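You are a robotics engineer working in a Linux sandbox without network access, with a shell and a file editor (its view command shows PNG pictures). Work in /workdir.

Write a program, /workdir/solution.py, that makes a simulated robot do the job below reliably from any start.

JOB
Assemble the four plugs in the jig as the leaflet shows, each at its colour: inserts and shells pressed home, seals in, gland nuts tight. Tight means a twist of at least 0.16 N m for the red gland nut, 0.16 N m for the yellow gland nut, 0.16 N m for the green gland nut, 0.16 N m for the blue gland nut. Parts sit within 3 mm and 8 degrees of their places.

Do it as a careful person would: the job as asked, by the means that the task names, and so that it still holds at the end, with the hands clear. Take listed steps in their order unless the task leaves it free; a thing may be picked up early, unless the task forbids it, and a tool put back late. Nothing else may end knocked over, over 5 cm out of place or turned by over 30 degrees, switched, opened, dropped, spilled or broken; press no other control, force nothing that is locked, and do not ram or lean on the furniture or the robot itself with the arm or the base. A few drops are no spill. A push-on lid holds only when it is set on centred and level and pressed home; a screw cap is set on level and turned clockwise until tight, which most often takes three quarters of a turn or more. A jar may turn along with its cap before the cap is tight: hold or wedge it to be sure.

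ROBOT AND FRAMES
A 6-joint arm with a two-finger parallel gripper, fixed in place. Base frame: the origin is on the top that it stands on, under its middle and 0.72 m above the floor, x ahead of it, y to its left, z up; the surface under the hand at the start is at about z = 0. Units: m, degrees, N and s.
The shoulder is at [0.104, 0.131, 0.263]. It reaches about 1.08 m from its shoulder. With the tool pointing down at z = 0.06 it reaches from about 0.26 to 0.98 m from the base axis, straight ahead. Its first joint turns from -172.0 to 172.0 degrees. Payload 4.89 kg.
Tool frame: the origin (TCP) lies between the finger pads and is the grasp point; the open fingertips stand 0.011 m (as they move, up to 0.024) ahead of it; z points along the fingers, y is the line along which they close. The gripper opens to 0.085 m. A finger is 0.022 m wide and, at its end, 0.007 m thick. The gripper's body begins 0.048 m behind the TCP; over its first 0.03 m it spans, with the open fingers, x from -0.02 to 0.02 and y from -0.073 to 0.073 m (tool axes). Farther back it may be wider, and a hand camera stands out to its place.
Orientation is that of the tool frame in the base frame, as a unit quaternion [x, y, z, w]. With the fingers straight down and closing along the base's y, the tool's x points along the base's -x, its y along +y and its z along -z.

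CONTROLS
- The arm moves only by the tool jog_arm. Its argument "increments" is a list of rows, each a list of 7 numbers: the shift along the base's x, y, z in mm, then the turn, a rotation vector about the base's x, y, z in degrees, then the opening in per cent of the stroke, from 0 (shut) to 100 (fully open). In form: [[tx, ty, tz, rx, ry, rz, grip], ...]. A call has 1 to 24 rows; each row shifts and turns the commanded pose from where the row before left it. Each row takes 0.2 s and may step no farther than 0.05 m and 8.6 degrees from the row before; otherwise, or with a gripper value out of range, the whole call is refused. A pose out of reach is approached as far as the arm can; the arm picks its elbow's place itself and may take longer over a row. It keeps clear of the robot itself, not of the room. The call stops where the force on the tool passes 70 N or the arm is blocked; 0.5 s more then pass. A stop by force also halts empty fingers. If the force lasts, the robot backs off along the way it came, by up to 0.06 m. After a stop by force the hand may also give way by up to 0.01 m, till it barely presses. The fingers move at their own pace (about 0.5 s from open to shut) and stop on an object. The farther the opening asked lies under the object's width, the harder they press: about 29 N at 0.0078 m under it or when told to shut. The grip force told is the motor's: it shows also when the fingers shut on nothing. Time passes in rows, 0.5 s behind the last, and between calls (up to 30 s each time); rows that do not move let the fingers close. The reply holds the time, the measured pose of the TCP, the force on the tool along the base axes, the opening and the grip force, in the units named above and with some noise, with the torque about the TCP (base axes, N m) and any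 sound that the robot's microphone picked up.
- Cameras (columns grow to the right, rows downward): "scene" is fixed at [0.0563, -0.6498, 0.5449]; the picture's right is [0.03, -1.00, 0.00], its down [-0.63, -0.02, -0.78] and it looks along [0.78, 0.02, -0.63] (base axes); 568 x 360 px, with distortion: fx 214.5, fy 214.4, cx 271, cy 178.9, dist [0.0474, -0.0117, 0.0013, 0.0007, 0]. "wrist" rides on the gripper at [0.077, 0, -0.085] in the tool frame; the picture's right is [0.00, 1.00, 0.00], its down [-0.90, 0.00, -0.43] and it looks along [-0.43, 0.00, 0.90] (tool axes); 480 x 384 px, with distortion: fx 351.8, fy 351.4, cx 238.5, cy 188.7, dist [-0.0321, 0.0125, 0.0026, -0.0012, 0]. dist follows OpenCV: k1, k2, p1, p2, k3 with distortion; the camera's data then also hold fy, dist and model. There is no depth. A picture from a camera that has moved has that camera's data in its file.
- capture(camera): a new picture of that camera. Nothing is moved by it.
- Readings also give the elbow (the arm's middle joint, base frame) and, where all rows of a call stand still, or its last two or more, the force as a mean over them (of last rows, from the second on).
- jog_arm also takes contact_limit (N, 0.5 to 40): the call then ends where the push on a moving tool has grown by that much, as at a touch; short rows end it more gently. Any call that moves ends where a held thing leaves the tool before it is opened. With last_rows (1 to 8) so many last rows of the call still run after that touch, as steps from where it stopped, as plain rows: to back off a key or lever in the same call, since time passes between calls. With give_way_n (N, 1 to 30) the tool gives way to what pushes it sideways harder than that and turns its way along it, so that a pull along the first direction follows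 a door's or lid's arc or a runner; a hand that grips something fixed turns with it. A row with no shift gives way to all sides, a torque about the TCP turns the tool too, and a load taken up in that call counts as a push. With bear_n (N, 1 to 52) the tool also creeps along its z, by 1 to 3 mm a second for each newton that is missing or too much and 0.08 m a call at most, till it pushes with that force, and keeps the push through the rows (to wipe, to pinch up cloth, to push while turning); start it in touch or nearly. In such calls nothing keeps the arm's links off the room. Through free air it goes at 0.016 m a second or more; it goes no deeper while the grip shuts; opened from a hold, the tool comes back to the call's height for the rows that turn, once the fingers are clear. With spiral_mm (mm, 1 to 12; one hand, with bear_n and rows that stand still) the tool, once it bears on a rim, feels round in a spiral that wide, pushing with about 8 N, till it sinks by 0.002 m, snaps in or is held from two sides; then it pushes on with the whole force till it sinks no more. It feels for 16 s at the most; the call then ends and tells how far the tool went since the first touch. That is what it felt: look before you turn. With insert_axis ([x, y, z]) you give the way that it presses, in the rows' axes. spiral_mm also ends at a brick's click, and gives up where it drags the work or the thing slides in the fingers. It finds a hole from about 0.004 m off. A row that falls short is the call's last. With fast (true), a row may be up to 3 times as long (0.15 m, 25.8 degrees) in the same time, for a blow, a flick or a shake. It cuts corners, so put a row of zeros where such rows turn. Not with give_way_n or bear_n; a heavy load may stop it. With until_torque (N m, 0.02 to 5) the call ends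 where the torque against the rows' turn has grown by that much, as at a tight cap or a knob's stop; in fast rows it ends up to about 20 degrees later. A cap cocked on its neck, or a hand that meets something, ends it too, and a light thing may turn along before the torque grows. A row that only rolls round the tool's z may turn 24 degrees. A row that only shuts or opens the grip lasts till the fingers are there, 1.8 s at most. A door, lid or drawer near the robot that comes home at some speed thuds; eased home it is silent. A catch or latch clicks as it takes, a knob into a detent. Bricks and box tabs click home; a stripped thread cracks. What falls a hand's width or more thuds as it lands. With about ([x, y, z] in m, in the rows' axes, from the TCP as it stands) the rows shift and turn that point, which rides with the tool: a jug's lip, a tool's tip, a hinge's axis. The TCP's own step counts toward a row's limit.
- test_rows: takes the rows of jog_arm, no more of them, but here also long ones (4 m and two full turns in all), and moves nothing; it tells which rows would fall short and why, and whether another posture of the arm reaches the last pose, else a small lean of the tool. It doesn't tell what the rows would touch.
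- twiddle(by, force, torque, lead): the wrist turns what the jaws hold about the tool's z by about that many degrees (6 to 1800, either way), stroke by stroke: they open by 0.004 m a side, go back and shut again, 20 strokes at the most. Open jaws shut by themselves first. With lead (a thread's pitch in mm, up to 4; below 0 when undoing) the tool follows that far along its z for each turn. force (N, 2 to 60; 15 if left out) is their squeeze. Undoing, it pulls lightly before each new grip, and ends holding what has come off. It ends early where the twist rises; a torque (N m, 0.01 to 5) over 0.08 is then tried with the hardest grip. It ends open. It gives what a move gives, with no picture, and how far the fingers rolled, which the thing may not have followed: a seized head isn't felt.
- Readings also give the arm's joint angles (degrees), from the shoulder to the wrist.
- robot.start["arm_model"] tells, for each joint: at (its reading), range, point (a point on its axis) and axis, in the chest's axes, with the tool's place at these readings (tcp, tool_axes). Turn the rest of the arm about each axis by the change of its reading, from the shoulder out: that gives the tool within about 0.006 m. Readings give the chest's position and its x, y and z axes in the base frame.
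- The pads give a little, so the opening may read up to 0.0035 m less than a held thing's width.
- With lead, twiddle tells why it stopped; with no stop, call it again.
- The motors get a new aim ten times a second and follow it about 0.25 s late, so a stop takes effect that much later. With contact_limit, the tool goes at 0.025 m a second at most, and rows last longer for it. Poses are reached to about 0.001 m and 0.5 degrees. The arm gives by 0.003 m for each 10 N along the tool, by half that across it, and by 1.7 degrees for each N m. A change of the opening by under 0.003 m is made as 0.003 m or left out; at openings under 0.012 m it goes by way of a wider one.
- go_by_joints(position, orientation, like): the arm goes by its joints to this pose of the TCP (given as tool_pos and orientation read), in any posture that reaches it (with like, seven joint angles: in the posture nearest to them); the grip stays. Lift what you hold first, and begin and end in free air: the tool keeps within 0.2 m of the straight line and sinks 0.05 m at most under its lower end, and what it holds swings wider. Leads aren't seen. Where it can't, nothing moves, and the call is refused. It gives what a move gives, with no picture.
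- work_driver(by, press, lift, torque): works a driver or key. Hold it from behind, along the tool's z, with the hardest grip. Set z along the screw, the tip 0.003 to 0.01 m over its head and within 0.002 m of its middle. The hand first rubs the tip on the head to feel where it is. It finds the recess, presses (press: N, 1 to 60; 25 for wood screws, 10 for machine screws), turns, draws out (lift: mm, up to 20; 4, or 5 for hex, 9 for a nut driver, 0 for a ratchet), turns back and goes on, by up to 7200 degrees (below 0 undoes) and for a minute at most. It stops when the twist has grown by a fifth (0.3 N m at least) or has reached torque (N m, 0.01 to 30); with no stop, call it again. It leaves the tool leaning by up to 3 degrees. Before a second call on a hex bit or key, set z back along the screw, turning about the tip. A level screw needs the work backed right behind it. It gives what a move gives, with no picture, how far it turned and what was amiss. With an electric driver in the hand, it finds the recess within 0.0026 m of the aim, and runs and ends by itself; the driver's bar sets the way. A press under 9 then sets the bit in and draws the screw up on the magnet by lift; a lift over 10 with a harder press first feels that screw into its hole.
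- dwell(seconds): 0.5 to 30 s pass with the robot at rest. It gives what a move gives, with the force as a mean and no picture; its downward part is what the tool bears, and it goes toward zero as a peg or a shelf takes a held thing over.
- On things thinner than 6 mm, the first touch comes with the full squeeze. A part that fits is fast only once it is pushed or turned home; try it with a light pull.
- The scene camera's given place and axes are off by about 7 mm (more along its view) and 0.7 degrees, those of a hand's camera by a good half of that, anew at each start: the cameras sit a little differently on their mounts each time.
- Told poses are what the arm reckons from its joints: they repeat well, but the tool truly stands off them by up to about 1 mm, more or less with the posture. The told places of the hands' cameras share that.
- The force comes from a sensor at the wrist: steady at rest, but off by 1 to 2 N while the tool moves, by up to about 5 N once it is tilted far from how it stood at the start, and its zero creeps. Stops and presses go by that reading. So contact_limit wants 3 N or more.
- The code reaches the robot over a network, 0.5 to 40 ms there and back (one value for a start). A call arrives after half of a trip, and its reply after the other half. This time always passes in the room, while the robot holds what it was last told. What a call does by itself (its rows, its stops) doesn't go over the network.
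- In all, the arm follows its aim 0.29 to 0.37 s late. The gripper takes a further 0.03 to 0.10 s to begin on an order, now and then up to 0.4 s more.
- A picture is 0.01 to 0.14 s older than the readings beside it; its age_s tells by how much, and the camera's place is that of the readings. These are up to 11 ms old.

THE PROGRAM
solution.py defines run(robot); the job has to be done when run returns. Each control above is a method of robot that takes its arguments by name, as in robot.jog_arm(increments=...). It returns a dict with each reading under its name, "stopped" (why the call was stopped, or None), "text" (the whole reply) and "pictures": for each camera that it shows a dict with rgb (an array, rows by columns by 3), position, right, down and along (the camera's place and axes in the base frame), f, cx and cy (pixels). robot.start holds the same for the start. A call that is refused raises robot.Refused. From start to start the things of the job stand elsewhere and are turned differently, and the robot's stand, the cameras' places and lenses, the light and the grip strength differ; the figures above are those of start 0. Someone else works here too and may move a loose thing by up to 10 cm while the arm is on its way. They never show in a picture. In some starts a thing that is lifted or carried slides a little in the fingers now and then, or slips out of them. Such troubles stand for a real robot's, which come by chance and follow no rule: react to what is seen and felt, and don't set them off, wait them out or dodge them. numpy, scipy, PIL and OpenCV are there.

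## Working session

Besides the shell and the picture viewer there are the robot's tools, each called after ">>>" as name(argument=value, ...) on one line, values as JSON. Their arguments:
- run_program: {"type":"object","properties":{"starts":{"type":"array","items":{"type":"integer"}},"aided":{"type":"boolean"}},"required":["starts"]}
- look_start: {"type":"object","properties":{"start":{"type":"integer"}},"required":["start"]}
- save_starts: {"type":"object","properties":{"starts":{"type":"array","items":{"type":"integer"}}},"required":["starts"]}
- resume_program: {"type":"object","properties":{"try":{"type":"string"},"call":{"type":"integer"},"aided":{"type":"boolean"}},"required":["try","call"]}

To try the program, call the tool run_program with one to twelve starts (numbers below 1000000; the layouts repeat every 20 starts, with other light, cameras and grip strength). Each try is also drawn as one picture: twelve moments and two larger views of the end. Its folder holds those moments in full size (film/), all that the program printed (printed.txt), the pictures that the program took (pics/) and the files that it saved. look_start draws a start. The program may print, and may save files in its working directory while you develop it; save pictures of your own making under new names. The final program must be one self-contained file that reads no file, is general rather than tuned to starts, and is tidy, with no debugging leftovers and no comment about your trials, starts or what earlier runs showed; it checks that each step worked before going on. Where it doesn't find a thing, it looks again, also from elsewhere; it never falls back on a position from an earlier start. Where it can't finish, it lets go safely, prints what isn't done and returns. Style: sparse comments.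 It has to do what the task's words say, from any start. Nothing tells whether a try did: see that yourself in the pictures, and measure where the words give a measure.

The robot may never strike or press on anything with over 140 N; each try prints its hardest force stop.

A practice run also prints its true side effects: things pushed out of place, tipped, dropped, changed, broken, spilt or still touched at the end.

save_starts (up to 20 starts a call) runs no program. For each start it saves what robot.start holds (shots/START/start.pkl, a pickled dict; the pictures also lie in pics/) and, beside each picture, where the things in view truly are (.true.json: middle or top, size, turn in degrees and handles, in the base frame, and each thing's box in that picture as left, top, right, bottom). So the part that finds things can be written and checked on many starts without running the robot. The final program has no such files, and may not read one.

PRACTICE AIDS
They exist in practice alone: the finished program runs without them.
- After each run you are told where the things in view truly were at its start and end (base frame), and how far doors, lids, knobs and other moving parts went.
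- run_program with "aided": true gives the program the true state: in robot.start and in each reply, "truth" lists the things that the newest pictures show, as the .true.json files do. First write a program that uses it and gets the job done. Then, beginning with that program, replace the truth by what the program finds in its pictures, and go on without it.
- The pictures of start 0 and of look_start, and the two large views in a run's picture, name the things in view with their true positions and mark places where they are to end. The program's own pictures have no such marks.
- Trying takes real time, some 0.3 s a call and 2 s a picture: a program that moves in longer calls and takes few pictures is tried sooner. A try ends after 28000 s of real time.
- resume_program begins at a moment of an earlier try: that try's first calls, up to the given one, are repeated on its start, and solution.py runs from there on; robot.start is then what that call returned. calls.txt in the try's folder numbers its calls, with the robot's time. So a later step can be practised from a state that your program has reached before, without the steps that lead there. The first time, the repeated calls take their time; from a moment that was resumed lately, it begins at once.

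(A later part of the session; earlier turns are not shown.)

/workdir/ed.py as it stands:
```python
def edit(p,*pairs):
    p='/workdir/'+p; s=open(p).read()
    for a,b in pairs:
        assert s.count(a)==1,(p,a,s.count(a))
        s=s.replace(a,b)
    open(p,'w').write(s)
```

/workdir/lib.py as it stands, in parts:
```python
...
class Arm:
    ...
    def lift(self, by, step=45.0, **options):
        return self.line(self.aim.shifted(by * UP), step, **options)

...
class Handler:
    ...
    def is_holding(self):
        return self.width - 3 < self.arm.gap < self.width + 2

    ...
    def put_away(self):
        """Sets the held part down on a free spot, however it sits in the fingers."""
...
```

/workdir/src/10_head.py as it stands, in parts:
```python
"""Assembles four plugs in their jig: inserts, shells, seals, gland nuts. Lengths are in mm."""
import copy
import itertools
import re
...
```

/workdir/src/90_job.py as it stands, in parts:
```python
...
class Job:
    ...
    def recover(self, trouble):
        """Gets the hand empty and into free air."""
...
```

```bash
cd /workdir; cat src/90_job.py dev.py dev_main.py lg.sh build.sh
```

```text
# ---------------------------------------------------------------- the job

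STEPS = (INSERT, SHELL, SEAL, NUT)


class Job:
    def __init__(self, robot):
        self.robot = robot
        self.arm = Arm(robot)
        self.pilot = self.bench = self.stock = self.handler = None
        self.stations = {}
        self.done = {colour: 0 for colour in COLOURS}

    def jig_guesses(self):
        for _ in range(2):
            scene = self.robot.capture(camera="scene")["pictures"]["scene"]
            for view in (View(scene, told_camera(scene)), None):
                for _, jig in spot_jig(view or self.arm.picture(), (250, -100), 850, 6)[:2]:
                    yield jig

    def measure_jig(self, jig):
        """Looks at the jig from all round; that also tells how the hand's camera truly sits."""
        arm = self.arm
        self.pilot = Pilot(arm, Bench(jig))
        here = jig.to_local(arm.aim.p)
        if here[1] > 40:
            arm.line(Pose(arm.aim.R, jig.to_world([0.6 * here[0], 40, here[2]])))
        view = self.pilot.look(jig.p, 330, azimuth=bearing(jig.R[:, 1]))
        found = spot_jig(view, jig.p, 300, 3) if view else []
        if not found:
            raise Trouble("the jig is not there")
        jig = self.pilot.bench.jig = found[0][1]
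        arm.bench_tint = view.bench_tint
        views, heading = [view], bearing(-arm.aim.R[:, 0]) + arm.roll
        for roll, slant_wanted in [(-135, 22), (-80, 42), (-45, 22), (45, 22), (90, 42), (135, 22)][::-1 if arm.roll > 0 else 1]:
            views += filter(None, [self.pilot.look(jig.p, 270, slant_wanted, heading - roll)])
        jig, arm.mount = calibrate(views, jig, arm.mount)
        return jig, views

    def get_ready(self):
        for guess in self.jig_guesses():
            try:
                jig, views = self.measure_jig(guess)
                break
            except Trouble as trouble:
                print(f"Looking for the jig again: {trouble}.")
        else:
            raise Trouble("the jig was not found")
        self.bench = self.pilot.bench = Bench(jig)
        self.bench.carve(views)
        self.stations = {colour: jig @ Pose(np.eye(3), [STATIONS[i], 0, 0]) for colour, i in station_colours(views, jig).items()}
        self.stock = Stock(self.pilot)
        self.handler = Handler(self.stock)
        self.stock.take(views)

    def choose(self, shape, colour):
        """The part that goes on a plug next, or is on it already."""
        stock = self.stock
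        fitting = [part for part in stock.parts if part.shape is shape and part.colour in (colour, "black") and part.station in (None, colour)]
        if set(stock.missing()) - stock.unfound or all(part.pose is None for part in fitting):
            stock.take()
        found = [part for part in fitting if part.pose is not None]
        if not found:
            raise Trouble(f"the {fitting[0]} was not found")
        return min(found, key=lambda part: (part.station is None, part.tries, np.linalg.norm(part.centre - self.stations[colour].p)))

    def move_on(self, part, colour):
        """Takes a part one stage nearer to its plug; tells whether it snapped home there."""
        handler = self.handler
        self.stock.locate(part)
        planner = Planner(self.bench, part, self.stations[colour])
        grasp = handler.reach(part, planner)
        if grasp is None:
            handler.nudge(part)
            raise Trouble(f"there was no room to take the {part}")
        if self.stock.has_moved(part, self.arm.picture()):
            raise Trouble(f"the {part} has moved")
        handler.pick(part, grasp)
        place, is_home = handler.carry(planner)
        if not is_home:
            handler.set_down(place)
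            return False
        heard = len(self.arm.heard)
        handler.fit(place)
        handler.let_go(ENTRY[part.shape] + 15)
        part.station = colour
        self.stock.put(part, Pose(place.R, self.stations[colour].p + HOME_HEIGHT[part.shape] * UP))
        return self.arm.heard[heard:] == ["snap"] and part.shape in (INSERT, SHELL)

    def feel(self, part, force, highest):
        """Presses on a part of a plug; returns how far above its place it stands."""
        height = self.handler.press(part, force)
        if not -2.5 < height < highest:
            part.station = None
            self.stock.put(part, None)
            raise Trouble(f"the {part} does not sit on its plug")
        return height

    def take_off(self, part, height):
        """Lifts a part that sits askew off its plug, for a fresh start."""
        self.stock.put(part, part.pose.shifted(height * UP))
        grasp = self.handler.reach(part, Planner(self.bench, part, self.stations[part.station]))
        if grasp is not None:
            self.handler.pick(part, grasp)
            part.station = None

    def fasten(self, nut):
        height, home = NUT_START - HOME_HEIGHT[NUT], nut.pose
        for _ in range(5):
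            self.stock.put(nut, home.shifted(height * UP))
            try:
                twist = Wrench(self.handler, nut).tighten()
            except Trouble as trouble:
                twist = 0.0
                self.recover(trouble)
            self.stock.put(nut, home)
            heard = len(self.arm.heard)
            height = self.feel(nut, 32, 11)
            if twist > TIGHT and height < 1.2 and not self.arm.heard[heard:]:
                return
        raise Trouble(f"the {nut} does not come tight")

    def install(self, shape, colour):
        part, snapped = self.choose(shape, colour), False
        part.tries += 1
        for _ in range(5):
            if part.station is None:
                snapped = self.move_on(part, colour)
        if part.station is None:
            raise Trouble(f"could not turn the {part} upright")
        if shape is NUT:
            self.fasten(part)
        elif not snapped:
            height = self.feel(part, 12 if shape is SEAL else 32, 25)
            if height > 1.5:
                self.take_off(part, height)
                raise Trouble(f"the {part} did not go home")
        self.done[colour] += 1

    def recover(self, trouble):
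        """Gets the hand empty and into free air."""
        print(f"Trouble: {trouble}.")
        arm, pilot = self.arm, self.pilot
        if pilot.held and self.handler.is_holding():
            arm.lift(15, 10, contact_limit=10)
            try:
                self.handler.put_away()
            except Trouble as further:
                return self.recover(further)
        pilot.held = None
        arm.set_gap(min(arm.gap + 8, FULL_GAP))
        lowest = arm.aim.to_world(hand_points(arm.gap))[:, 2].min()
        arm.lift(max(110 - lowest, 1), 10, contact_limit=12)

    def assemble(self):
        self.get_ready()
        for stage, shape in enumerate(STEPS):
            for colour in list(np.repeat(COLOURS, 2)) * 4:
                if self.done[colour] == stage:
                    try:
                        self.install(shape, colour)
                    except (Trouble, self.robot.Refused) as trouble:
                        self.recover(trouble)
        self.arm.lift(60, 10, contact_limit=12)


def run(robot):
    job = Job(robot)
    try:
        job.assemble()
    except (Trouble, robot.Refused) as trouble:
        print(f"Stopped: {trouble}.")
    for colour, count in job.done.items():
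        print(f"{colour} plug:", "not done: " + ", ".join(shape.name for shape in STEPS[count:]) if count < len(STEPS) else "assembled")
"""Development wrapper: logs what the program does."""
import sys,pickle,time,traceback
import numpy as np
np.set_printoptions(precision=1,suppress=True,linewidth=170)
LOG=None
def say(*a):
    global LOG
    if LOG is None: LOG=open('log.txt','w')
    print(*a,file=LOG,flush=True)
class Spy:
    def __init__(s,robot):
        s.r=robot; s.start=robot.start; s.Refused=robot.Refused; s.last=robot.start; s.n=0; s.f=open('shots.pkl','wb'); s.tag=''; s.t0=time.time(); s.truth=robot.start.get('truth')
    def __getattr__(s,name):
        def call(**k):
            s.n+=1
            try: r=getattr(s.r,name)(**k)
            except s.Refused as e: say(s.n,name,'REFUSED',e); raise
            if name=='capture':
                s.truth=r.get('truth',s.truth)
                pickle.dump(dict(n=s.n,tag=s.tag,pictures=r['pictures'],truth=r.get('truth'),**{q:s.last[q] for q in('tool_pos','orientation','opening')}),s.f); s.f.flush()
                say(s.n,'capture',s.tag)
            elif name=='test_rows':
                if 'would fall short' in r: say(s.n,'test_rows short:',str(r['would fall short'])[:200])
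            else:
                s.last=r
                std=('time','tool_pos','orientation','force','wrist_torque','opening','grasp_force','joint angles','elbow','joints allow','chest','mean force')
                ex=' / '.join(l for l in r['text'].split('\n') if not l.startswith(std))
                say(s.n,f"t={r['time']:.0f}",name[:3],len(k.get('increments',[])),{a:b for a,b in k.items() if a not in('increments','like','position','orientation')} or '',np.array(r['tool_pos'])*1000,'F',r['force'],'T',r['wrist_torque'],'gap',round(r['opening']*1000,1),r['grasp_force'],'j6',r['joint angles'][-1],ex[:250])
            return r
        return call
def load(path):
    out=[]
    with open(path,'rb') as f:
        while True:
            try: out.append(pickle.load(f))
            except EOFError: return out
def short(x):
    import lib
    if isinstance(x,lib.Pose):
        return f"<{x.p[0]:.1f} {x.p[1]:.1f} {x.p[2]:.1f} tilt {lib.slant(x.axis):.1f} x@{lib.bearing(x.R[:,0]):.0f}>"
    if isinstance(x,(float,np.floating)): return f"{x:.2f}"
    if isinstance(x,(lib.Part,str,bool,np.bool_,int)) or x is None: return str(x)
    if isinstance(x,lib.Shape): return x.name
    if isinstance(x,tuple): return '('+', '.join(short(y) for y in x)+')'
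    return '.'
def watch(lib,spy):
    """Logs entry and exit of the main steps."""
    import cv2,os
    def wrap(owner,name,after=None):
        f=getattr(owner,name,None)
        if f is None: return
        def g(*a,**k):
            spy.tag=name; say('>>',name,*[short(x) for x in a[1:]],'call',spy.n)
            try: r=f(*a,**k)
            except lib.Trouble as e:
                say('!!',name,e)
                if name in('carry',) and 'no place' in str(e): dump(a[0])
                raise
            finally:
                if after:
                    try: after(*a)
                    except Exception as e: say('   (watch failed)',repr(e))
            if name=='reach' and r is None: dump(a[0],a[1])
            if r is not None and short(r)!='.': say('<<',name,short(r))
            return r
        setattr(owner,name,g)
    def dump(h,part=None):
        b=h.bench; P=lambda p:p and (p.R,p.p)
        pickle.dump(dict(jig=P(b.jig),block=P(b.block),carved=b.carved.astype('f2'),parts=[(P(p.pose),p.station) for p in b.parts],part=b.parts.index(part or h.pilot.held),aim=P(h.arm.aim),in_hand=P(h.pilot.in_hand),width=h.width),open(f'state_{spy.n}.pkl','wb')); say('== dumped',spy.n)
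    def truth_of(part,pose):
        key={'gland nut':'nut'}.get(part.shape.name,part.shape.name)
        ts=[t for t in spy.truth or [] if t['name'].endswith(key) and (key=='seal' or t['name'].startswith(part.colour))]
        if not ts or pose is None: return ''
        t=min(ts,key=lambda t:np.linalg.norm(np.array(t['centre'])*1000-pose.p))
        return f"err {pose.p-np.array(t['centre'])*1000} true tilt {t['tilt']}"+(f" dyaw {lib.wrap(lib.bearing(pose.R[:,0])-t['yaw'],180):.1f}" if key=='insert' and t['tilt']<10 else '')
    def located(s,part): say('== located',part,short(part.pose),truth_of(part,part.pose))
    def held(s):
        v,pose,q=s.debug; part=s.pilot.held; h=s.pilot.in_hand
        say('== in hand',h.p,f'lean {np.degrees(np.arctan2(h.axis[0],-h.axis[2])):.1f}',[float(x) for x in q],truth_of(part,pose))
        im=np.ascontiguousarray(np.clip(v.rgb[:,:,::-1]*1.2,0,255).astype(np.uint8))
        for p in v.project(pose.to_world(part.shape.edges(pose.to_local(v.camera.p))[0])): cv2.circle(im,(int(p[0]*16),int(p[1]*16)),10,(255,255,255),-1,cv2.LINE_AA,4)
        cv2.imwrite(f'hold_{spy.n:04d}.jpg',im)
    def taken(s,*a):
        for p in s.parts:
            if p.pose is None or lib.slant(p.pose.axis)>10: say('== stock',p,short(p.pose))
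    wrap(lib.Stock,'locate',located); wrap(lib.Stock,'take',taken); wrap(lib.Handler,'check_hold',held)
    def moved(s,part,view): say('== hover',part,round(float(lib.likeness(part.shape,part.colour,part.pose,s.masked([view],part))),2),truth_of(part,part.pose))
    wrap(lib.Stock,'has_moved',moved)
    for n in('reach','nudge','pick','carry','set_down','fit','feed','press','let_go','push','put_away'): wrap(lib.Handler,n)
    for n in('tighten','run_down','wring'): wrap(lib.Wrench,n)
    for n in('move_on','recover','install','fasten','take_off'): wrap(lib.Job,n)
import sys; sys.path.insert(0,'/workdir')
import lib
from lib import *
from dev import *
def run(robot):
    t0=time.time(); spy=Spy(robot); watch(lib,spy)
    lib.print=lambda *a:(say('PRINT',*a),'not done' in str(a) and print(*a))
    try: lib.run(spy)
    except Exception: say(traceback.format_exc()); print(traceback.format_exc()[-600:])
    say('real',time.time()-t0,'cpu',time.process_time()); print('real',round(time.time()-t0),'cpu',round(time.process_time()),'calls',spy.n)
#!/bin/bash
# compact step log of a try
grep -v "^[0-9]" /workdir/runs/$1/log.txt | grep -v "^>> \(check_hold\|carry\|pick\|let_go\|locate\|push\)\|^>> has_moved\|^<< has_moved\|^>> feed\|^<< \(check_hold\|carry\|move_on\|push\)\|^  \+[~^]\|^    \|dev.py\|^!! move_on" | sed 's/\(\[[01]\.[0-9]*\), [0-9., ]*\]/\1..]/' | cut -c1-${2:-150}
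#!/bin/bash
# concatenates the sources; with no argument into lib.py (for offline work), with "final" into solution.py
cd /workdir
cat src/*.py > lib.py
if [ "$1" = final ]; then cp lib.py solution.py; fi
```

```bash
cd /workdir; cat src/20_view.py src/30_jig.py src/40_parts.py
```

```text
# ---------------------------------------------------------------- pictures

class View:
    """A picture, the place of its camera, and its colours measured against the bench top's."""

    def __init__(self, picture, camera, bench_tint=None):
        self.camera = camera
        self.rgb = picture["rgb"].astype(np.float32)
        self.K = np.array([[picture["f"], 0, picture["cx"]], [0, picture.get("fy", picture["f"]), picture["cy"]], [0, 0, 1.0]])
        self.dist = np.array(picture.get("dist", np.zeros(5)), float)
        self.height, self.width = self.rgb.shape[:2]
        self.clear = np.ones((self.height, self.width), np.float32)
        logs = np.log(cv2.GaussianBlur(self.rgb, (0, 0), 0.7) + 6)
        tint = logs[..., [0, 2]] - logs[..., [1]]
        if bench_tint is None:
            green = -(tint[..., 0] + 0.35 * tint[..., 1])
            chosen = green > np.percentile(green, 80)
            bench_tint = np.append(np.median(tint[chosen], 0), np.median(logs[chosen, 1]))
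        self.bench_tint = bench_tint
        self.u, self.v = (tint - bench_tint[:2]).astype(np.float32).transpose(2, 0, 1)
        self.light = (logs.max(2) - bench_tint[2]).astype(np.float32)
        self.tone = cv2.GaussianBlur(np.sqrt(self.rgb + 4), (0, 0), 0.5)
        self.maps = {}

    def shade(self, name):
        """How much each pixel looks like a colour, from 0 to 1."""
        if name not in self.maps:
            u, v, light = self.u, self.v, self.light
            rule = {
                "red": lambda: ramp(u, 0.62, 0.85) * ramp(v + 0.25 * u, -0.25, -0.05),
                "yellow": lambda: ramp(v, -0.4, -0.65) * ramp(u, 0.05, 0.15) * ramp(u + 0.15 * v, 0.5, 0.4),
                "green": lambda: ramp(u, -0.17, -0.32) * ramp(v, 0.25, 0.1),
                "blue": lambda: ramp(v, 0.32, 0.52) * ramp(u, 0.1, 0.0),
                "black": lambda: (ramp(cv2.morphologyEx(light, cv2.MORPH_BLACKHAT, np.ones((65, 65))), 0.35, 0.6) * ramp(light, -0.4, -0.65)
                                  * ramp(np.abs(u - 0.1), 0.35, 0.25) * ramp(np.abs(v - 0.15), 0.45, 0.3)),
                "brown": lambda: ramp(u, 0.13, 0.25) * ramp(u, 0.9, 0.7) * ramp(v + 0.5 * u, -0.2, -0.05) * ramp(light, 0.6, 0.3),
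                "bench": lambda: (ramp(np.abs(cv2.GaussianBlur(u + 0.3 * v, (0, 0), 1) + 0.04), 0.115, 0.085)
                                  * ramp(np.abs(v), 0.35, 0.25) * ramp(light, -1.2, -0.9) * (self.rgb.max(2) < 232)),
            }[name]
            self.maps[name] = rule().astype(np.float32)
        return self.maps[name]

    def project(self, points):
        q = self.camera.to_local(points)
        depth = np.maximum(q[..., 2], 1.0)
        x, y = np.clip(q[..., 0] / depth, -1.7, 1.7), np.clip(q[..., 1] / depth, -1.7, 1.7)
        k1, k2, p1, p2, k3 = self.dist
        r = x * x + y * y
        g = 1 + r * (k1 + r * (k2 + r * k3))
        pixels = np.stack([x * g + 2 * p1 * x * y + p2 * (r + 2 * x * x), y * g + p1 * (r + 2 * y * y) + 2 * p2 * x * y], -1)
        return np.where(q[..., 2:] > 1.0, pixels * self.K.diagonal()[:2] + self.K[:2, 2], -1000.0)

    def scale(self, point):
        """Pixels to the mm at a point."""
        return self.K[0, 0] / np.linalg.norm(point - self.camera.p)

    def rays(self, pixels):
        flat = cv2.undistortPoints(np.asarray(pixels, float).reshape(-1, 1, 2), self.K, self.dist).reshape(-1, 2)
        return unit(np.c_[flat, np.ones(len(flat))] @ self.camera.R.T).reshape(np.shape(pixels)[:-1] + (3,))

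    def on_level(self, pixels, z):
        rays = self.rays(pixels)
        return self.camera.p + rays * (z - self.camera.p[2]) / np.minimum(rays[..., 2:], -1e-3)

    def at(self, image, points):
        """The image's values where these points show; zero outside the picture."""
        return sample(image, self.project(points))

    def without(self, solids, margin=2):
        """The same view with these convex solids left out of account."""
        view = copy.copy(self)
        hidden = np.zeros(self.clear.shape, np.uint8)
        for points in solids:
            pixels = self.project(points)
            if (pixels > -1000).all():
                cv2.fillConvexPoly(hidden, cv2.convexHull(pixels.clip(-2000, 2000).round().astype(np.int32)), 1)
        view.clear = self.clear * (1 - cv2.dilate(hidden, np.ones((2 * margin + 1,) * 2)))
        return view


def sample(image, pixels):
    flat = pixels.reshape(-1, 2).astype(np.float32)
    padded = np.resize(flat, (len(flat) // 1024 + 1, 1024, 2))
    values = cv2.remap(image, padded, None, cv2.INTER_LINEAR)
    return values.reshape((-1,) + image.shape[2:])[:len(flat)].reshape(pixels.shape[:-1] + image.shape[2:])


def told_camera(picture):
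    u, _, v = np.linalg.svd(np.array([picture["right"], picture["down"], picture["along"]], float).T)
    return Pose(u @ v, 1000 * np.array(picture["position"]))


def level_grid(centre, half, step, z):
    """Points of a level rectangle, indexed [x, y]."""
    xs, ys = (np.arange(-(h // step), h // step + 1) * step + c for c, h in zip(centre[:2], half))
    return grid(xs, ys, [z]).reshape(len(xs), len(ys), 3)


# ---------------------------------------------------------------- the jig

def spot_jig(view, centre, half, step):
    """Places where a picture shows a brown bar with coloured patches on the bench, best first."""
    cells = level_grid(centre, (half, half), step, JIG_HEIGHT)
    brown, bench = view.at(view.shade("brown"), cells), view.at(view.shade("bench"), cells)
    brown *= view.at(view.clear, cells)
    patches = view.at(np.max([view.shade(c) for c in COLOURS], 0), cells)
    around = level_grid((0, 0), (200, 200), step, 0)
    best, best_yaw = np.full(brown.shape, -1.0), np.zeros(brown.shape)
    for yaw in np.arange(0, 360, 3.0):
        x, y = (around @ rot_z(yaw)).transpose(2, 0, 1)[:2]
        outside = np.maximum(np.abs(x) - JIG_HALF[0], np.abs(y) - JIG_HALF[1])
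        patch = (np.abs(y - PATCH_Y) < PATCH_HALF[1]) & (np.abs(x[..., None] - STATIONS).min(-1) < PATCH_HALF[0])
        top, ring = (outside < 0) & ~patch, (outside > 4) & (outside < 40)

        def mean(image, where):
            return cv2.filter2D(image, -1, (where / where.sum()).astype(np.float32), borderType=cv2.BORDER_CONSTANT)

        score = mean(brown, top) * np.sqrt(np.maximum(mean(bench, ring), 0)) * (0.7 + 0.5 * mean(patches, patch))
        best_yaw[score > best] = yaw
        best = np.maximum(best, score)
    peaks = np.argwhere((best == ndimage.maximum_filter(best, int(200 / step))) & (best > 0.15))
    found = [(best[i, j], Pose(rot_z(best_yaw[i, j]), cells[i, j])) for i, j in peaks]
    return sorted(found, key=lambda item: -item[0])


HOLES = np.array([(x + side * PIN_X, 0, 0) for x in STATIONS for side in (-1, 1)])
PATCHES = np.array([(x, PATCH_Y, 0) for x in STATIONS])


def jig_marks(view, jig):
    """The pixels of the jig's holes and colour patches, as (index into HOLES + PATCHES, pixel)."""
    red = view.rgb[..., 0] + 4
    dark = ramp(cv2.GaussianBlur(red, (0, 0), 0.8) / cv2.medianBlur(red.clip(0, 255).astype(np.uint8), 19), 0.85, 0.55)
    dark = (dark * view.clear).astype(np.float32)
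    shifts = grid(np.arange(-14, 15), np.arange(-14, 15), [0])
    tries = [(view.at(dark, jig.to_world(HOLES @ rot_z(yaw).T + shifts[:, None])).sum(1), yaw) for yaw in np.arange(-4, 4.1, 0.5)]
    score, yaw = max(tries, key=lambda item: item[0].max())
    if score.max() < 3:
        return []
    jig = jig @ Pose(rot_z(yaw), shifts[score.argmax()])
    marks = []
    for index, mark in enumerate(np.r_[HOLES, PATCHES]):
        is_hole = index < len(HOLES)
        around = level_grid((0, 0), (5.5, 5.5) if is_hole else (22, 8), 0.25, 0)
        for _ in range(4):
            cells = jig.to_world(mark + around)
            if view.at(view.clear, cells).min() < 0.99:
                break
            colours = view.at(view.rgb, cells)
            if is_hole:
                radius = np.linalg.norm(around, axis=-1)
                weight = ramp(colours[..., 0] / max(np.median(colours[radius > 4, 0]), 1), 0.85, 0.6) * (radius < 4.5)
            else:
                board = np.median(np.r_[colours[:8, 20:], colours[-8:, 20:]], (0, 1))
                paint = np.median(colours[50:-50, 24:-24], (0, 1)) - board
                weight = ramp((colours - board) @ paint / max(paint @ paint, 100), 0.3, 0.7) * (around[..., 1] > -6.5)
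            area = weight.sum() / 16
            if not (8 < area < 40 if is_hole else 300 < area < 450):
                break
            mark = mark + (weight[..., None] * around).sum((0, 1)) / weight.sum()
        else:
            marks.append((index, view.project(jig.to_world(mark))))
    return marks


def calibrate(views, jig, mount):
    """The jig's pose and the camera's true mount that together explain the marks in all views."""
    marks = [jig_marks(view, jig) for view in views]
    if sum(len(found) >= 6 for found in marks) < 4:
        raise Trouble("the jig's holes were not seen from enough sides")

    def unpack(x):
        return jig @ Pose(rot_z(x[3]), x[:3]), mount @ Pose(from_rotvec(x[7:10]), x[4:7])

    def misfit(x):
        new_jig, new_mount = unpack(x)
        places = new_jig.to_world(np.r_[HOLES, PATCHES + [0, x[10], 0]])
        errors = [[(new_jig.p[2] - JIG_HEIGHT) / 3], x[4:7] / 30, x[7:10] / 3, [x[10] / 3]]
        for view, found in zip(views, marks):
            view.camera = view.tool @ new_mount
            errors += [view.project(places[index]) - pixel for index, pixel in found]
        return np.concatenate(errors)

    result = least_squares(misfit, np.zeros(11), loss="soft_l1", f_scale=0.3)
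    if np.median(np.abs(misfit(result.x))) > 0.6:
        raise Trouble("the views of the jig do not agree")
    return unpack(result.x)


def station_colours(views, jig):
    spots = jig.to_world(PATCHES[:, None] + grid(np.arange(-12, 13, 4), [-2, 0, 2], [0]))
    votes = sum(np.array([view.at(view.shade(colour) * view.clear, spots).mean(1) for colour in COLOURS]) for view in views)
    order = max(itertools.permutations(range(4)), key=lambda p: votes[range(4), p].sum())
    return dict(zip(COLOURS, order))


# ---------------------------------------------------------------- the parts' shapes

RADIALS = rot_z(np.arange(0, 360, 15))[:, :, 0]


def spread(a, b, step=1.2):
    count = max(1, int(round(np.linalg.norm(b - a) / step)))
    return a + (np.arange(count)[:, None] + 0.5) / count * (b - a)


class Lathe:
    """A round solid; its section runs counter-clockwise through (radius, z)."""

    def __init__(self, section, x=0.0):
        self.section, self.offset = np.array(section, float), np.array([x, 0.0, 0.0])
        steps = np.roll(self.section, -1, 0) - self.section
        self.normals = unit(steps[:, ::-1] * [1, -1])
        self.map = np.zeros((480, 240), np.uint8)
        cv2.fillPoly(self.map, [((self.section + [0, 30]) * 8).round().astype(np.int32)], 1)
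        rings = [RADIALS * r + z * UP + self.offset for r, z in self.section]
        self.pieces = [np.r_[a, b] for a, b, step in zip(rings, rings[1:], steps) if step[1] > 0]

    def inside(self, points):
        q = points - self.offset
        rows, columns = ((q[..., 2] + 30) * 8).round().astype(int), (np.hypot(q[..., 0], q[..., 1]) * 8).round().astype(int)
        return self.map[rows.clip(0, 479), columns.clip(0, 239)] > 0

    def edges(self, eye):
        eye = eye - self.offset
        for i, ((r, z), normal) in enumerate(zip(self.section, self.normals)):
            if r > 0:
                count = int(2 * np.pi * r / 1.2)
                frames = rot_z(np.arange(count) * 360 / count)
                ring = frames[:, :, 0] * r + z * UP
                facing = [((frames[:, :, 0] * n[0] + n[1] * UP) * (eye - ring)).sum(1) for n in (self.normals[i - 1], normal)]
                shows = (facing[0] * facing[1] < 0) | (self.normals[i - 1] @ normal < 0.5)
                yield ring[shows] + self.offset, frames[shows, :, 1]
            if normal[0] > 0.05:
                cosine = (r - normal[1] * (eye[2] - z) / normal[0]) / max(np.hypot(*eye[:2]), 1e-6)
                for side in (-1, 1) if abs(cosine) < 1 else ():
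                    radial = rot_z(bearing(eye) + side * np.degrees(np.arccos(cosine)))[:, 0]
                    a, b = (radial * radius + height * UP for radius, height in self.section[[i, (i + 1) % len(self.section)]])
                    yield spread(a, b) + self.offset, np.tile(unit(b - a), (len(spread(a, b)), 1))


class Box:
    def __init__(self, centre, half):
        self.centre, self.half = np.array(centre, float), np.array(half, float)
        self.pieces = [self.centre + grid([-1, 1], [-1, 1], [-1, 1]) * self.half]

    def inside(self, points):
        return (np.abs(points - self.centre) < self.half).all(-1)

    def edges(self, eye):
        for a, b in itertools.combinations(self.pieces[0], 2):
            if np.count_nonzero(a - b) == 1:
                yield spread(a, b), np.tile(unit(b - a), (len(spread(a, b)), 1))


class Shape:
    """A part about the middle of its bounding box, z up as it sits in the plug."""

    def __init__(self, name, body, extras=()):
        self.name, self.body, self.solids = name, body, [body, *extras]
        self.pieces = [piece for solid in self.solids for piece in solid.pieces]
        self.hull = np.unique(np.concatenate(self.pieces).round(2), axis=0)
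        self.radius = np.linalg.norm(self.hull, axis=1).max()
        self.width = 2 * self.hull[:, 0].max()
        self.half_height = round(self.hull[:, 2].max())
        self.middle = np.average([piece.mean(0) for piece in body.pieces], 0, [np.ptp(piece, axis=0).prod() for piece in body.pieces])

    def edges(self, eye, solids=None):
        """Points of the outline and creases that show from the eye, with their directions."""
        points, directions = (np.concatenate(items) for items in zip(*(edge for solid in solids or self.solids for edge in solid.edges(eye))))
        sight = points[:, None] + unit(eye - points)[:, None] * np.r_[0.6, 1.2, np.arange(2, 46, 1.5)][:, None]
        outward = unit(points * [1, 1, 0]) * 0.15
        hidden = np.any([solid.inside(sight + outward[:, None]) for solid in self.solids], 0).any(1)
        return points[~hidden], directions[~hidden]


INSERT = Shape("insert", Lathe([(0, -2.6), (18.4, -2.6), (18.5, 1.3), (15.5, 1.3), (15.5, 11.9), (0, 11.9)]), [
    *(Lathe([(0, -22), (1, -22), (1.9, -20), (1.9, -2.6), (0, -2.6)], x) for x in (-PIN_X, PIN_X)),
    *(Box((x, 0, 16), (2.9, 3.95, 4.05)) for x in (-PIN_X, PIN_X)),
    *(Lathe([(0, 20), (2.15, 20), (2.15, 21.8), (0, 21.8)], x) for x in (-PIN_X, PIN_X)),
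    Box((0, 0, 16.3), (0.75, 3.75, 4.4))])
SHELL = Shape("shell", Lathe([(16, -21.7), (18.45, -21.7), (18.7, -18), (18.7, 4.7), (17.7, 7.9), (12, 12), (10.1, 14.2),
                              (9.7, 21.7), (6.9, 21.7), (6.9, 8), (16, 2)]))
NUT = Shape("gland nut", Lathe([(10, -10.6), (13.5, -10.6), (13.9, -7), (13.9, 7), (13, 11), (4.7, 11), (4.7, 8.3), (10, 8.3)]))
SEAL = Shape("seal", Lathe([(3.6, -8.6), (6.25, -8.6), (6.55, -6.5), (6.55, 6.5), (6.25, 8.6), (3.6, 8.6)]))
BLOCK = Shape("block", Box((0, 0, 0), (BLOCK_HALF, BLOCK_HALF, BLOCK_HEIGHT / 2)))


class Part:
    """A part; its pose is None while it is in the hand or not found."""

    def __init__(self, shape, colour):
        self.shape, self.colour = shape, colour
        self.pose, self.station, self.tries = None, None, 0

    def __str__(self):
        return self.shape.name if self.shape is SEAL else f"{self.colour} {self.shape.name}"

    @property
    def centre(self):
        return self.pose.p

    def solids(self):
        return [self.pose.to_world(piece) for piece in self.shape.pieces]

    def hull(self):
        return self.pose.to_world(self.shape.hull)
```

```bash
cd /workdir; cat src/45_fit.py src/50_bench.py; cat tmp/g2.py
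```

```text
# ---------------------------------------------------------------- finding parts in pictures

def edge_pixels(shape, pose, view, solids=None):
    """The shape's visible edge points, their pixels and their normals in the picture."""
    points, directions = shape.edges(pose.to_local(view.camera.p), solids)
    pixels = view.project(pose.to_world(points))
    along = view.project(pose.to_world(points + directions)) - pixels
    keep = (sample(view.clear, pixels) > 0.99) & (np.linalg.norm(along, axis=1) > 0.3 * view.scale(pose.p))
    return points[keep], pixels[keep], unit(along[keep])[:, ::-1] * [1, -1]


def edge_profiles(view, pixels, normals, reach):
    """Offsets along the normals, and the contrast there."""
    offsets = np.arange(-np.ceil(2 * reach) - 1, np.ceil(2 * reach) + 2) / 2
    spots = pixels[:, None] + normals[:, None] * offsets[:, None]
    tones = sum(sample(view.tone, spots + normals[:, None, ::-1] * [side, -side]) for side in (-1, 0, 1)) / 3
    return offsets[1:-1], np.linalg.norm(tones[:, 2:] - tones[:, :-2], axis=-1)


def edge_support(shape, pose, views, solids=None):
    """The share of the shape's edges that the pictures bear out."""
    found = []
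    for view in views:
        offsets, contrast = edge_profiles(view, *edge_pixels(shape, pose, view, solids)[1:], 2.5)
        near = contrast[:, np.abs(offsets) <= 0.5].max(1, initial=0)
        found.append(ramp(near, 0.15, 0.7) * ramp(near / (contrast.max(1, initial=0) + 1e-6), 0.5, 0.9))
    return np.concatenate(found).sum() / (sum(map(len, found)) + 10)


def fit_edges(shape, pose, views, freedom, axes=None, reach=2.5, solids=None):
    """Moves the shape onto the pictures' edges. Freedom is how far it may shift (mm) and turn (degrees) in these axes."""
    axes = np.eye(3) if axes is None else axes
    start, x, freedom = pose, np.zeros(6), np.maximum(np.array(freedom, float), 1e-3)

    def moved(x):
        return Pose(from_rotvec(axes @ x[3:]) @ start.R, start.p + axes @ x[:3])

    for spread_mm in np.geomspace(reach, 0.2, 9):
        pose, nudged = moved(x), [moved(x + 0.1 * step) for step in np.eye(6)]
        normal_matrix, pull = np.diag(freedom ** -2), -x * freedom ** -2
        for view in views:
            width = max(spread_mm * view.scale(pose.p), 0.6)
            points, pixels, normals = edge_pixels(shape, pose, view, solids)
            offsets, contrast = edge_profiles(view, pixels, normals, 2.5 * width + 0.5)
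            left, middle, right = contrast[:, :-2], contrast[:, 1:-1], contrast[:, 2:]
            peak = (middle >= left) & (middle > right)
            where = offsets[1:-1] + 0.25 * (left - right) / np.where(peak, left - 2 * middle + right, -1e9)
            chance = peak * ramp(middle, 0.15, 1.5) * np.exp(-0.5 * (where / width) ** 2)
            errors = (chance * where).sum(1) / (chance.sum(1) + 1e-9)
            weights = chance.sum(1) / (chance.sum(1) + 0.25) / (3 * width) ** 2
            slopes = np.array([((view.project(other.to_world(points)) - pixels) * normals).sum(1) / 0.1 for other in nudged])
            normal_matrix += (slopes * weights) @ slopes.T
            pull += (slopes * weights) @ errors
        x = x + np.linalg.solve(normal_matrix, pull)
    return moved(x)


def slide(shape, colour, pose, views, shifts):
    """The pose after the shift at which the body's edges lie best on the rim of something of this colour."""
    score = 0
    for view in views:
        _, pixels, normals = edge_pixels(shape, pose, view, [shape.body])
        moves = (view.project(pose.p + shifts) - view.project(pose.p))[:, None]
        step = normals * max(0.7, 0.6 * view.scale(pose.p))
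        contrast = np.linalg.norm(sample(view.tone, pixels + moves + step) - sample(view.tone, pixels + moves - step), axis=-1)
        inward = unit(view.project(pose.to_world(shape.middle)) - pixels) * 1.5 * view.scale(pose.p)
        tinted = sample(view.shade(colour), pixels + moves + inward)
        score += (ramp(contrast, 0.2, 1.5) * (0.4 + tinted)).sum(1) / (len(pixels) + 10)
    return pose.shifted(shifts[np.argmax(score)])


class Blot:
    """The patch of one colour that a view shows round a point."""

    def __init__(self, view, colour, point, radius):
        self.view = view
        scale = view.scale(point)
        self.zoom = min(1.0, 28 / (radius * scale))
        half = int(1.3 * radius * scale * self.zoom) + 3
        self.corner = view.project(point) - half / self.zoom
        pixels = self.corner + grid(*2 * [np.arange(2 * half + 1)]).reshape(2 * half + 1, -1, 2)[..., ::-1] / self.zoom
        others = np.max([sample(view.shade(other), pixels) for other in COLOURS if other != colour], 0)
        clear = sample(view.clear, pixels) > 0.5
        mask = (sample(view.shade(colour), pixels) > 0.5) & clear
        labels = ndimage.label(ndimage.binary_fill_holes(ndimage.binary_closing(mask, iterations=1)))[0]
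        distance = np.linalg.norm(pixels - view.project(point), axis=-1) / (radius * scale)
        counts = np.bincount(labels[distance < 0.6], minlength=2)[1:]
        self.mask = np.isin(labels, 1 + np.flatnonzero(counts > 0.2 * counts.max())) & (distance < 1.3)
        self.counts = clear & ((others < 0.5) | self.mask)
        self.whole = clear[distance < 0.9].mean()
        self.centre = pixels[self.mask].mean(0) if self.mask.any() else view.project(point)

    def draw(self, pose, pieces, grow):
        drawn = np.zeros(self.mask.shape, np.uint8)
        for piece in pieces:
            outline = (self.view.project(pose.to_world(piece)) - self.corner) * self.zoom
            outline += grow * unit(outline - outline.mean(0))
            cv2.fillConvexPoly(drawn, cv2.convexHull((outline * 16).round().astype(np.int32)), 1, shift=4)
        return drawn > 0

    def overlap(self, shape, pose, with_metal=False):
        counts = self.counts
        if with_metal:
            counts = counts & ~self.draw(pose, shape.pieces[len(shape.body.pieces):], 0.5)
        drawn = self.draw(pose, shape.body.pieces, -0.5)
        return (drawn & self.mask & counts).sum() / max(((drawn | self.mask) & counts).sum(), 1)


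def crossing(views, pixels, near):
    """The point where the pixels' rays meet."""
    matrix, vector = 0.003 * np.eye(3), 0.003 * near
    for view, pixel in zip(views, pixels):
        ray = view.rays(pixel)
        across = np.eye(3) - np.outer(ray, ray)
        matrix, vector = matrix + across, vector + across @ view.camera.p
    return np.linalg.solve(matrix, vector)


def sightings(views, colours, cells):
    """For each colour, the cells on which the views agree that something of that colour stands there."""
    seen, votes = np.zeros(cells.shape[:-1]), {colour: np.zeros(cells.shape[:-1]) for colour in colours}
    for view in views:
        pixels = view.project(cells)
        weight = sample(view.clear, pixels) * ramp(np.linalg.norm(cells - view.camera.p, axis=-1), 750, 450)
        seen += weight
        for colour in colours:
            votes[colour] += weight * sample(view.shade(colour), pixels)
    found = {}
    for colour in colours:
        blur = 0.8 if colour == "black" else 1.8
        share = ndimage.gaussian_filter(votes[colour] / np.maximum(seen, 1.3), (0, blur, blur))
        peaks = (share == ndimage.maximum_filter(share, (5, 5 * blur + 1, 5 * blur + 1))) & (share > 0.3)
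        found[colour] = cells[peaks][np.argsort(-share[peaks])]
    return found


def best_views(views, point, radius, count=4):
    """Near views that show the point whole, from different sides."""
    rim = point + radius * np.r_[np.eye(3), -np.eye(3)]
    left = [view for view in views if view.at(view.clear, rim).mean() > 0.6]
    chosen = []
    while left and len(chosen) < count:
        def cost(view):
            sight = view.camera.p - point
            alike = max((unit(sight) @ unit(other.camera.p - point) for other in chosen), default=0)
            return np.linalg.norm(sight) * (2 - view.at(view.clear, rim).min() + ramp(alike, 0.85, 1))
        chosen.append(min(left, key=cost))
        left.remove(chosen[-1])
    return chosen


SURE, LIKELY = 0.8, 0.66
TILTS = np.array([rot_z(heading) @ rot_y(tilt) for tilt in (0, 49, 78, 106, 142, 180) for heading in np.arange(0, 360 if tilt % 180 else 1, 24)])


def rest_gap(shape, pose):
    """How far a pose is from resting on the bench, the block or the jig."""
    low = pose.to_world(shape.hull)[:, 2].min()
    if shape is INSERT and -1 < low < 25 and slant(pose.axis) < 60:
        return 0.0
    return max(min(abs(low), abs(low - 25)) - 1.5, 0.0)


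def blots_of(colour, point, radius, views):
    for _ in range(3):
        blots = [Blot(view, colour, point, max(radius, 12)) for view in views]
        whole = [blot for blot in blots if blot.whole > 0.97 and blot.mask.any()] or blots
        point = crossing([blot.view for blot in whole], [blot.centre for blot in whole], point)
    return point, blots


def likeness(shape, colour, pose, views):
    """How well the pictures show this part in this pose, up to 1."""
    blots = [Blot(view, colour, pose.to_world(shape.middle), max(shape.radius, 12)) for view in views]
    overlaps = [blot.overlap(shape, pose, with_metal=True) for blot in blots]
    return 0.25 * (np.mean(overlaps) + max(overlaps)) + 0.5 * edge_support(shape, pose, views)


def polish(shape, pose, views, tilt):
    pose = fit_edges(shape, pose, views, [4, 4, 4, tilt, tilt, 0], pose.R, 1.5, [shape.body])
    return fit_edges(shape, settle_spin(shape, pose, views), views, [3, 3, 3, 5, 5, 10 * (shape is INSERT)], pose.R, 1.2)


def recognise(shape, colour, point, views, upright_only=False):
    """The pose in which the shape best explains what is seen near a point, and how well (up to 1)."""
    views = best_views(views, point, shape.radius)
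    if len(views) < 2:
        return 0.0, None

    def judged(pose):
        return likeness(shape, colour, pose, views) - 0.02 * min(rest_gap(shape, pose), 8) + 0.015 * (slant(pose.axis) < 12), pose

    span = np.arange(-8, 8.1, 1.0)
    standing = Pose(np.eye(3), [*point[:2], shape.half_height])
    results = [judged(polish(shape, slide(shape, colour, standing, views, grid(span, span, [0, 5] if shape is INSERT else [0])), views, 4))]
    if results[0][0] > SURE or upright_only:
        return results[0]
    point, blots = blots_of(colour, point, shape.radius, views)

    def overlap(pose):
        return np.mean([blot.overlap(shape, pose) for blot in blots])

    guesses = [Pose(R, point - R @ shape.middle) for R in TILTS]
    scores = np.array([overlap(pose) - 0.005 * min(rest_gap(shape, pose), 8) for pose in guesses])
    tried = []
    for i in np.argsort(-scores):
        if scores[i] < max(0.45, scores.max() - 0.15) or len(tried) == 5 or max(results, key=first)[0] > SURE:
            break
        if all(guesses[i].axis @ axis < 0.85 for axis in tried):
            tried.append(guesses[i].axis)
            results.append(judged(polish(shape, climb(overlap, guesses[i], shape.middle, tilting=i > 0), views, 15 if i else 4)))
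    return max(results, key=first)


def climb(score, pose, pivot, tilting):
    best = score(pose)
    for size in (2.0, 1.0, 1.0):
        for step in np.r_[np.eye(5), -np.eye(5)] * size:
            if tilting or not step[3:].any():
                R = pose.R @ from_rotvec(4 * np.append(step[3:], 0))
                other = Pose(R, pose.p + (pose.R - R) @ pivot + step[:3])
                value = score(other)
                if value > best:
                    best, pose = value, other
    return pose


def settle_spin(shape, pose, views):
    """Turns an insert about its axis till its pins and terminals match."""
    if shape is not INSERT:
        return pose
    options = [Pose(pose.R @ rot_z(spin), pose.p) for spin in np.arange(0, 180, 7.5)]
    return max(options, key=lambda option: edge_support(INSERT, option, views, INSERT.solids[1:]))


# ---------------------------------------------------------------- what stands on the bench

class Bench:
    """A height map laid along the jig; y runs from the jig towards the leaflet and the wall."""
    HALF, COARSE, FINE = np.array([760.0, 560.0]), 5.0, 1.25
    LEVELS = np.r_[np.arange(0, 91, 3), 100, 115, 130, 160, 190, 220, 250, 280]
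    UNKNOWN, LEAFLET, WALL = 110.0, 275.0, 415.0

    def __init__(self, jig):
        self.jig = jig
        self.frame = Pose(jig.R, jig.p * [1, 1, 0])
        self.local = level_grid((0, 0), self.HALF, self.COARSE, 0)
        self.cells = self.frame.to_world(self.local)
        self.carved = np.full(self.cells.shape[:2], self.UNKNOWN)
        self.parts, self.block = [], None
        self.fields = {}

    def changed(self):
        self.fields = {}

    def carved_by(self, views, heights):
        """Whatever lies on a ray that ends on bare bench is free air."""
        heights = heights.copy()
        for view in views:
            bare = cv2.erode((view.shade("bench") * view.clear > 0.5).astype(np.float32), np.ones((3, 3)))
            for z in (0, 12, 25, 40, 60, 80):
                todo = heights > z
                heights[todo] = np.where(view.at(bare, self.cells[todo] + z * UP) > 0.5, z, heights[todo])
        return heights

    def carve(self, views):
        self.carved = self.carved_by(views, self.carved)
        self.changed()

    def find_block(self, views):
        """Places the slotted block: a square that stands free on the bench."""
        solid = (self.carved_by(views, np.full(self.carved.shape, self.UNKNOWN)) > BLOCK_HEIGHT + 1).astype(np.float32)
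        other = self.covered(self.boxes()[:1], 0) | (from_plate(self.cells) < 70)
        around = level_grid((0, 0), (120, 120), self.COARSE, 0)
        guesses = []
        for yaw in np.arange(0, 90, 3.0):
            outside = np.abs(around @ rot_z(yaw)).max(-1) - BLOCK_HALF
            inner, ring = (cv2.filter2D(image, -1, (where / where.sum()).astype(np.float32)) for image, where in (
                (np.where(other, 0.6, solid), outside < 0), (np.where(other, 0.6, 1 - solid), (outside > 0) & (outside < 15))))
            score = inner ** 3 * ring * (np.abs(self.local[..., :2]) < (480, 280)).all(-1)
            place = self.cells[np.unravel_index(score.argmax(), score.shape)]
            guesses.append((score.max(), Pose(self.frame.R @ rot_z(yaw), place + BLOCK_HEIGHT / 2 * UP)))
        score, pose = max(guesses, key=first)
        views = best_views(views, pose.p, 70, 6)
        if score > 0.45 and views:
            self.block = fit_edges(BLOCK, pose, views, [6, 6, 0.2, 0, 0, 5], reach=4)
            self.changed()

    def boxes(self):
        return [(self.jig, JIG_HALF, JIG_HEIGHT)] + ([(self.block, (BLOCK_HALF, BLOCK_HALF), BLOCK_HEIGHT)] if self.block else [])

    def covered(self, boxes, margin):
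        return np.any([(np.abs(pose.to_local(self.cells)[..., :2]) < np.add(half, margin)).all(-1) for pose, half, _ in boxes], 0)

    def in_the_open(self, points):
        """Which points lie on the bench, the jig or the block, rather than on the leaflet or the robot."""
        low = ndimage.uniform_filter(((self.carved < 25) | self.covered(self.boxes(), 0)).astype(np.float32), 13)
        return ndimage.map_coordinates(low, (self.to_index(points) * self.FINE / self.COARSE).T, order=0) > 0.3

    def placed_parts(self):
        return [part for part in self.parts if part.pose is not None]

    def strange_things(self):
        """Heights of everything but the jig, the block and the parts."""
        heights = self.carved.copy()
        heights[self.covered(self.boxes(), 20)] = 0
        for part in self.placed_parts():
            heights[np.linalg.norm((self.cells - part.centre)[..., :2], axis=-1) < part.shape.radius + 20] = 0
        y = self.local[0, :, 1]
        areas = ndimage.label(ndimage.binary_opening(self.carved == 0, np.ones((5, 5))))[0]
        bare = areas == np.bincount(areas[areas > 0], minlength=2)[1:].argmax() + 1
        back = np.where(bare, y, 120).max(1).clip(120)
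        wide = ndimage.grey_closing(back, 50) < back + 40
        leaning = np.clip((y - back[:, None]) * 2.2, 0, self.LEAFLET)
        heights = np.where(wide[:, None] & (back[:, None] > 120) & (leaning > 0), leaning, np.maximum(heights, leaning))
        heights[:, y > self.WALL] = 999
        return heights

    def to_index(self, points):
        return (self.frame.to_local(points)[..., :2] + self.HALF) / self.FINE

    def heights(self, without):
        size = (2 * self.HALF / self.FINE).astype(int) + 1
        heights = cv2.resize(self.strange_things().astype(np.float32), tuple(size[::-1]), interpolation=cv2.INTER_NEAREST)
        patches = [(pose.to_world(grid([-half[0], half[0]], [-half[1], half[1]], [0])), top) for pose, half, top in self.boxes()]
        patches.append((SHOULDER + 135 * rot_z(np.arange(0, 360, 20))[:, :, 0], 270))
        for part in self.placed_parts():
            if part is not without:
                patches += [(points, points[:, 2].max()) for points in part.solids()]
        for points, top in patches:
            corners = self.to_index(points)[:, ::-1]
            low = np.clip(corners.min(0).astype(int), 0, size[::-1] - 1)
            window = heights[low[1]:max(int(corners[:, 1].max()) + 2, 0), low[0]:max(int(corners[:, 0].max()) + 2, 0)]
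            if window.size:
                stamp = np.zeros(window.shape, np.float32)
                cv2.fillConvexPoly(stamp, cv2.convexHull(((corners - low) * 16).round().astype(np.int32)), float(top), shift=4)
                np.maximum(window, stamp, out=window)
        return heights

    def clearance(self, points, without=None):
        """Level distance from each point to the nearest thing that reaches up to it."""
        if without not in self.fields:
            heights = self.heights(without)
            self.fields = {**dict(list(self.fields.items())[-1:]), without: np.array([
                (4 * self.FINE * cv2.distanceTransform((heights <= level).astype(np.uint8), cv2.DIST_L2, 5).clip(0, 50)).astype(np.uint8)
                for level in self.LEVELS])}
        field = self.fields[without]
        i, j = np.moveaxis(np.clip(self.to_index(points).round().astype(int), 0, np.array(field.shape[1:]) - 1), -1, 0)
        level = np.searchsorted(self.LEVELS, points[..., 2] - 1.5, "right") - 1
        return np.where(level < 0, -1.0, np.minimum(field[level, i, j] / 4 - self.FINE / 2, from_plate(points) - 1))

    def work_spot(self, without):
        """A free and handy place in front of the jig."""
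        spots = self.frame.to_world(grid(np.arange(-200, 201, 20), np.arange(-240, -90, 20), [0]))
        around = np.concatenate([RADIALS * radius + height * UP for radius, height in ((0, 2), (50, 2), (100, 20), (160, 50))])
        free = np.minimum(self.clearance(spots[:, None] + around, without), 30).mean(1)
        free += np.minimum(self.clearance(spots + 2 * UP, without), 50)
        return spots[np.argmax(free - np.abs(np.linalg.norm((spots - SHOULDER)[:, :2], axis=1) - 520) / 60)]

    def room(self, R, p, points, without=None):
        """For tool poses, the least clearance of these tool points and of the arm; negative out of reach."""
        posture = Posture(R, p)
        hand = self.clearance(points @ np.swapaxes(R, -1, -2) + p[..., None, :], without).min(-1)
        links = posture.links()
        arm_clear = (self.clearance(links[..., 3:, :] - 58 * UP, without) > 55).all(-1)
        from_wall = self.WALL - self.frame.to_local(links)[..., 1] - 60
        under_shelf = (links[..., 2] + 60 < np.interp(from_wall, [20, 170, 215, 216], [420, 600, 600, 9999])).all(-1)
        return np.where(posture.in_reach & arm_clear & under_shelf, hand, -9.0)
import sys; sys.path.insert(0,'/workdir')
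from off import *
rng=np.random.default_rng(int(sys.argv[1]))
class A: pass
for d in DATA[int(sys.argv[1])::4]:
    meta,V=replay(d); b=Bench(Pose(*meta['jig'])); b.carve(V); b.find_block(V[:15]); st=Stock(Pilot(None,b)); t0=time.time()
    T=[t for t in meta['T'].values() if t['name'].split()[-1] in SH]; src={}
    for p in st.parts:
        t=next((t for t in T if shape_of(t['name']) is p.shape and (p.shape is SEAL or t['name'].startswith(p.colour))),None)
        if t is None: continue
        T.remove(t); c=np.array(t['centre'])*1000; p.pose=Pose(rot_z(t['yaw']),c); src[p]=c
    b.carved=b.strange_things().clip(0,110); out=[]
    for k,p in enumerate(st.parts):
        if p.pose is None: continue
        station=b.jig@Pose(np.eye(3),[STATIONS[k%4],0,0]); p.pose=None; b.changed()
        for _ in range(50):
            tilt=rng.choice({INSERT:[48,106,142],SHELL:[90,90,180],SEAL:[90],NUT:[90,180]}[p.shape])
            R=rot_z(rng.uniform(0,360))@rot_y(tilt)@rot_z(90); c=src[p]+rng.uniform(0,1)*(station.p-src[p])+rng.normal(0,40,3); c[2]=-(p.shape.hull@R.T)[:,2].min()
            h=Pose(R,c).to_world(p.shape.hull); h[:,2]=h[:,2].clip(2)
            if b.clearance(h).min()>0: break
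        p.pose=Pose(R,c); b.changed(); pl=Planner(b,p,station); g=next(pl.picks(V[0].tool),None); tot=pl.totals().min()
        if g is None: out.append(f'{p.shape.name[:3]}{tilt}:NONE(clear {b.clearance(h,p).min():.0f})')
        else:
            tool,w,c=g; place,home=next(pl.puts(tool,tool.inverse()@p.pose,w)); t2=place@p.pose.inverse()@tool
            if p.shape is SEAL or tot>20: out.append(f"{p.shape.name[:3]}{tilt}:{tot:.0f} {slant(-tool.axis):.0f}>{slant(-t2.axis):.0f} {'home' if home else round(slant(place.axis))}/{place.p[2]:.0f}")
        p.pose=station@Pose(np.eye(3),HOME_HEIGHT[p.shape]*UP); p.station=1
    print(d[-7:],f'{time.time()-t0:.0f}s','; '.join(out),flush=True)
```

```bash
cd /workdir; cat > tmp/e1.py <<'EOF'
import sys; sys.path.insert(0,'/workdir')
from ed import edit
edit('src/10_head.py',("import copy\n","import contextlib\nimport copy\n"))
edit('src/90_job.py',("""        if pilot.held and self.handler.is_holding():
            arm.lift(15, 10, contact_limit=10)
            try:
                self.handler.put_away()
            except Trouble as further:
                return self.recover(further)
""","""        for _ in range(3):
            if pilot.held and self.handler.is_holding():
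                arm.lift(15, 10, contact_limit=10)
                with contextlib.suppress(Trouble):
                    self.handler.put_away()
"""))
EOF
python3 tmp/e1.py; ./build.sh; cp dev_main.py solution.py; python3 -c "import lib"; df -h /workdir | tail -1; du -sh runs
```

```text
/dev/vda        252G  2.9G   79G   4% /
1.5G	runs
```

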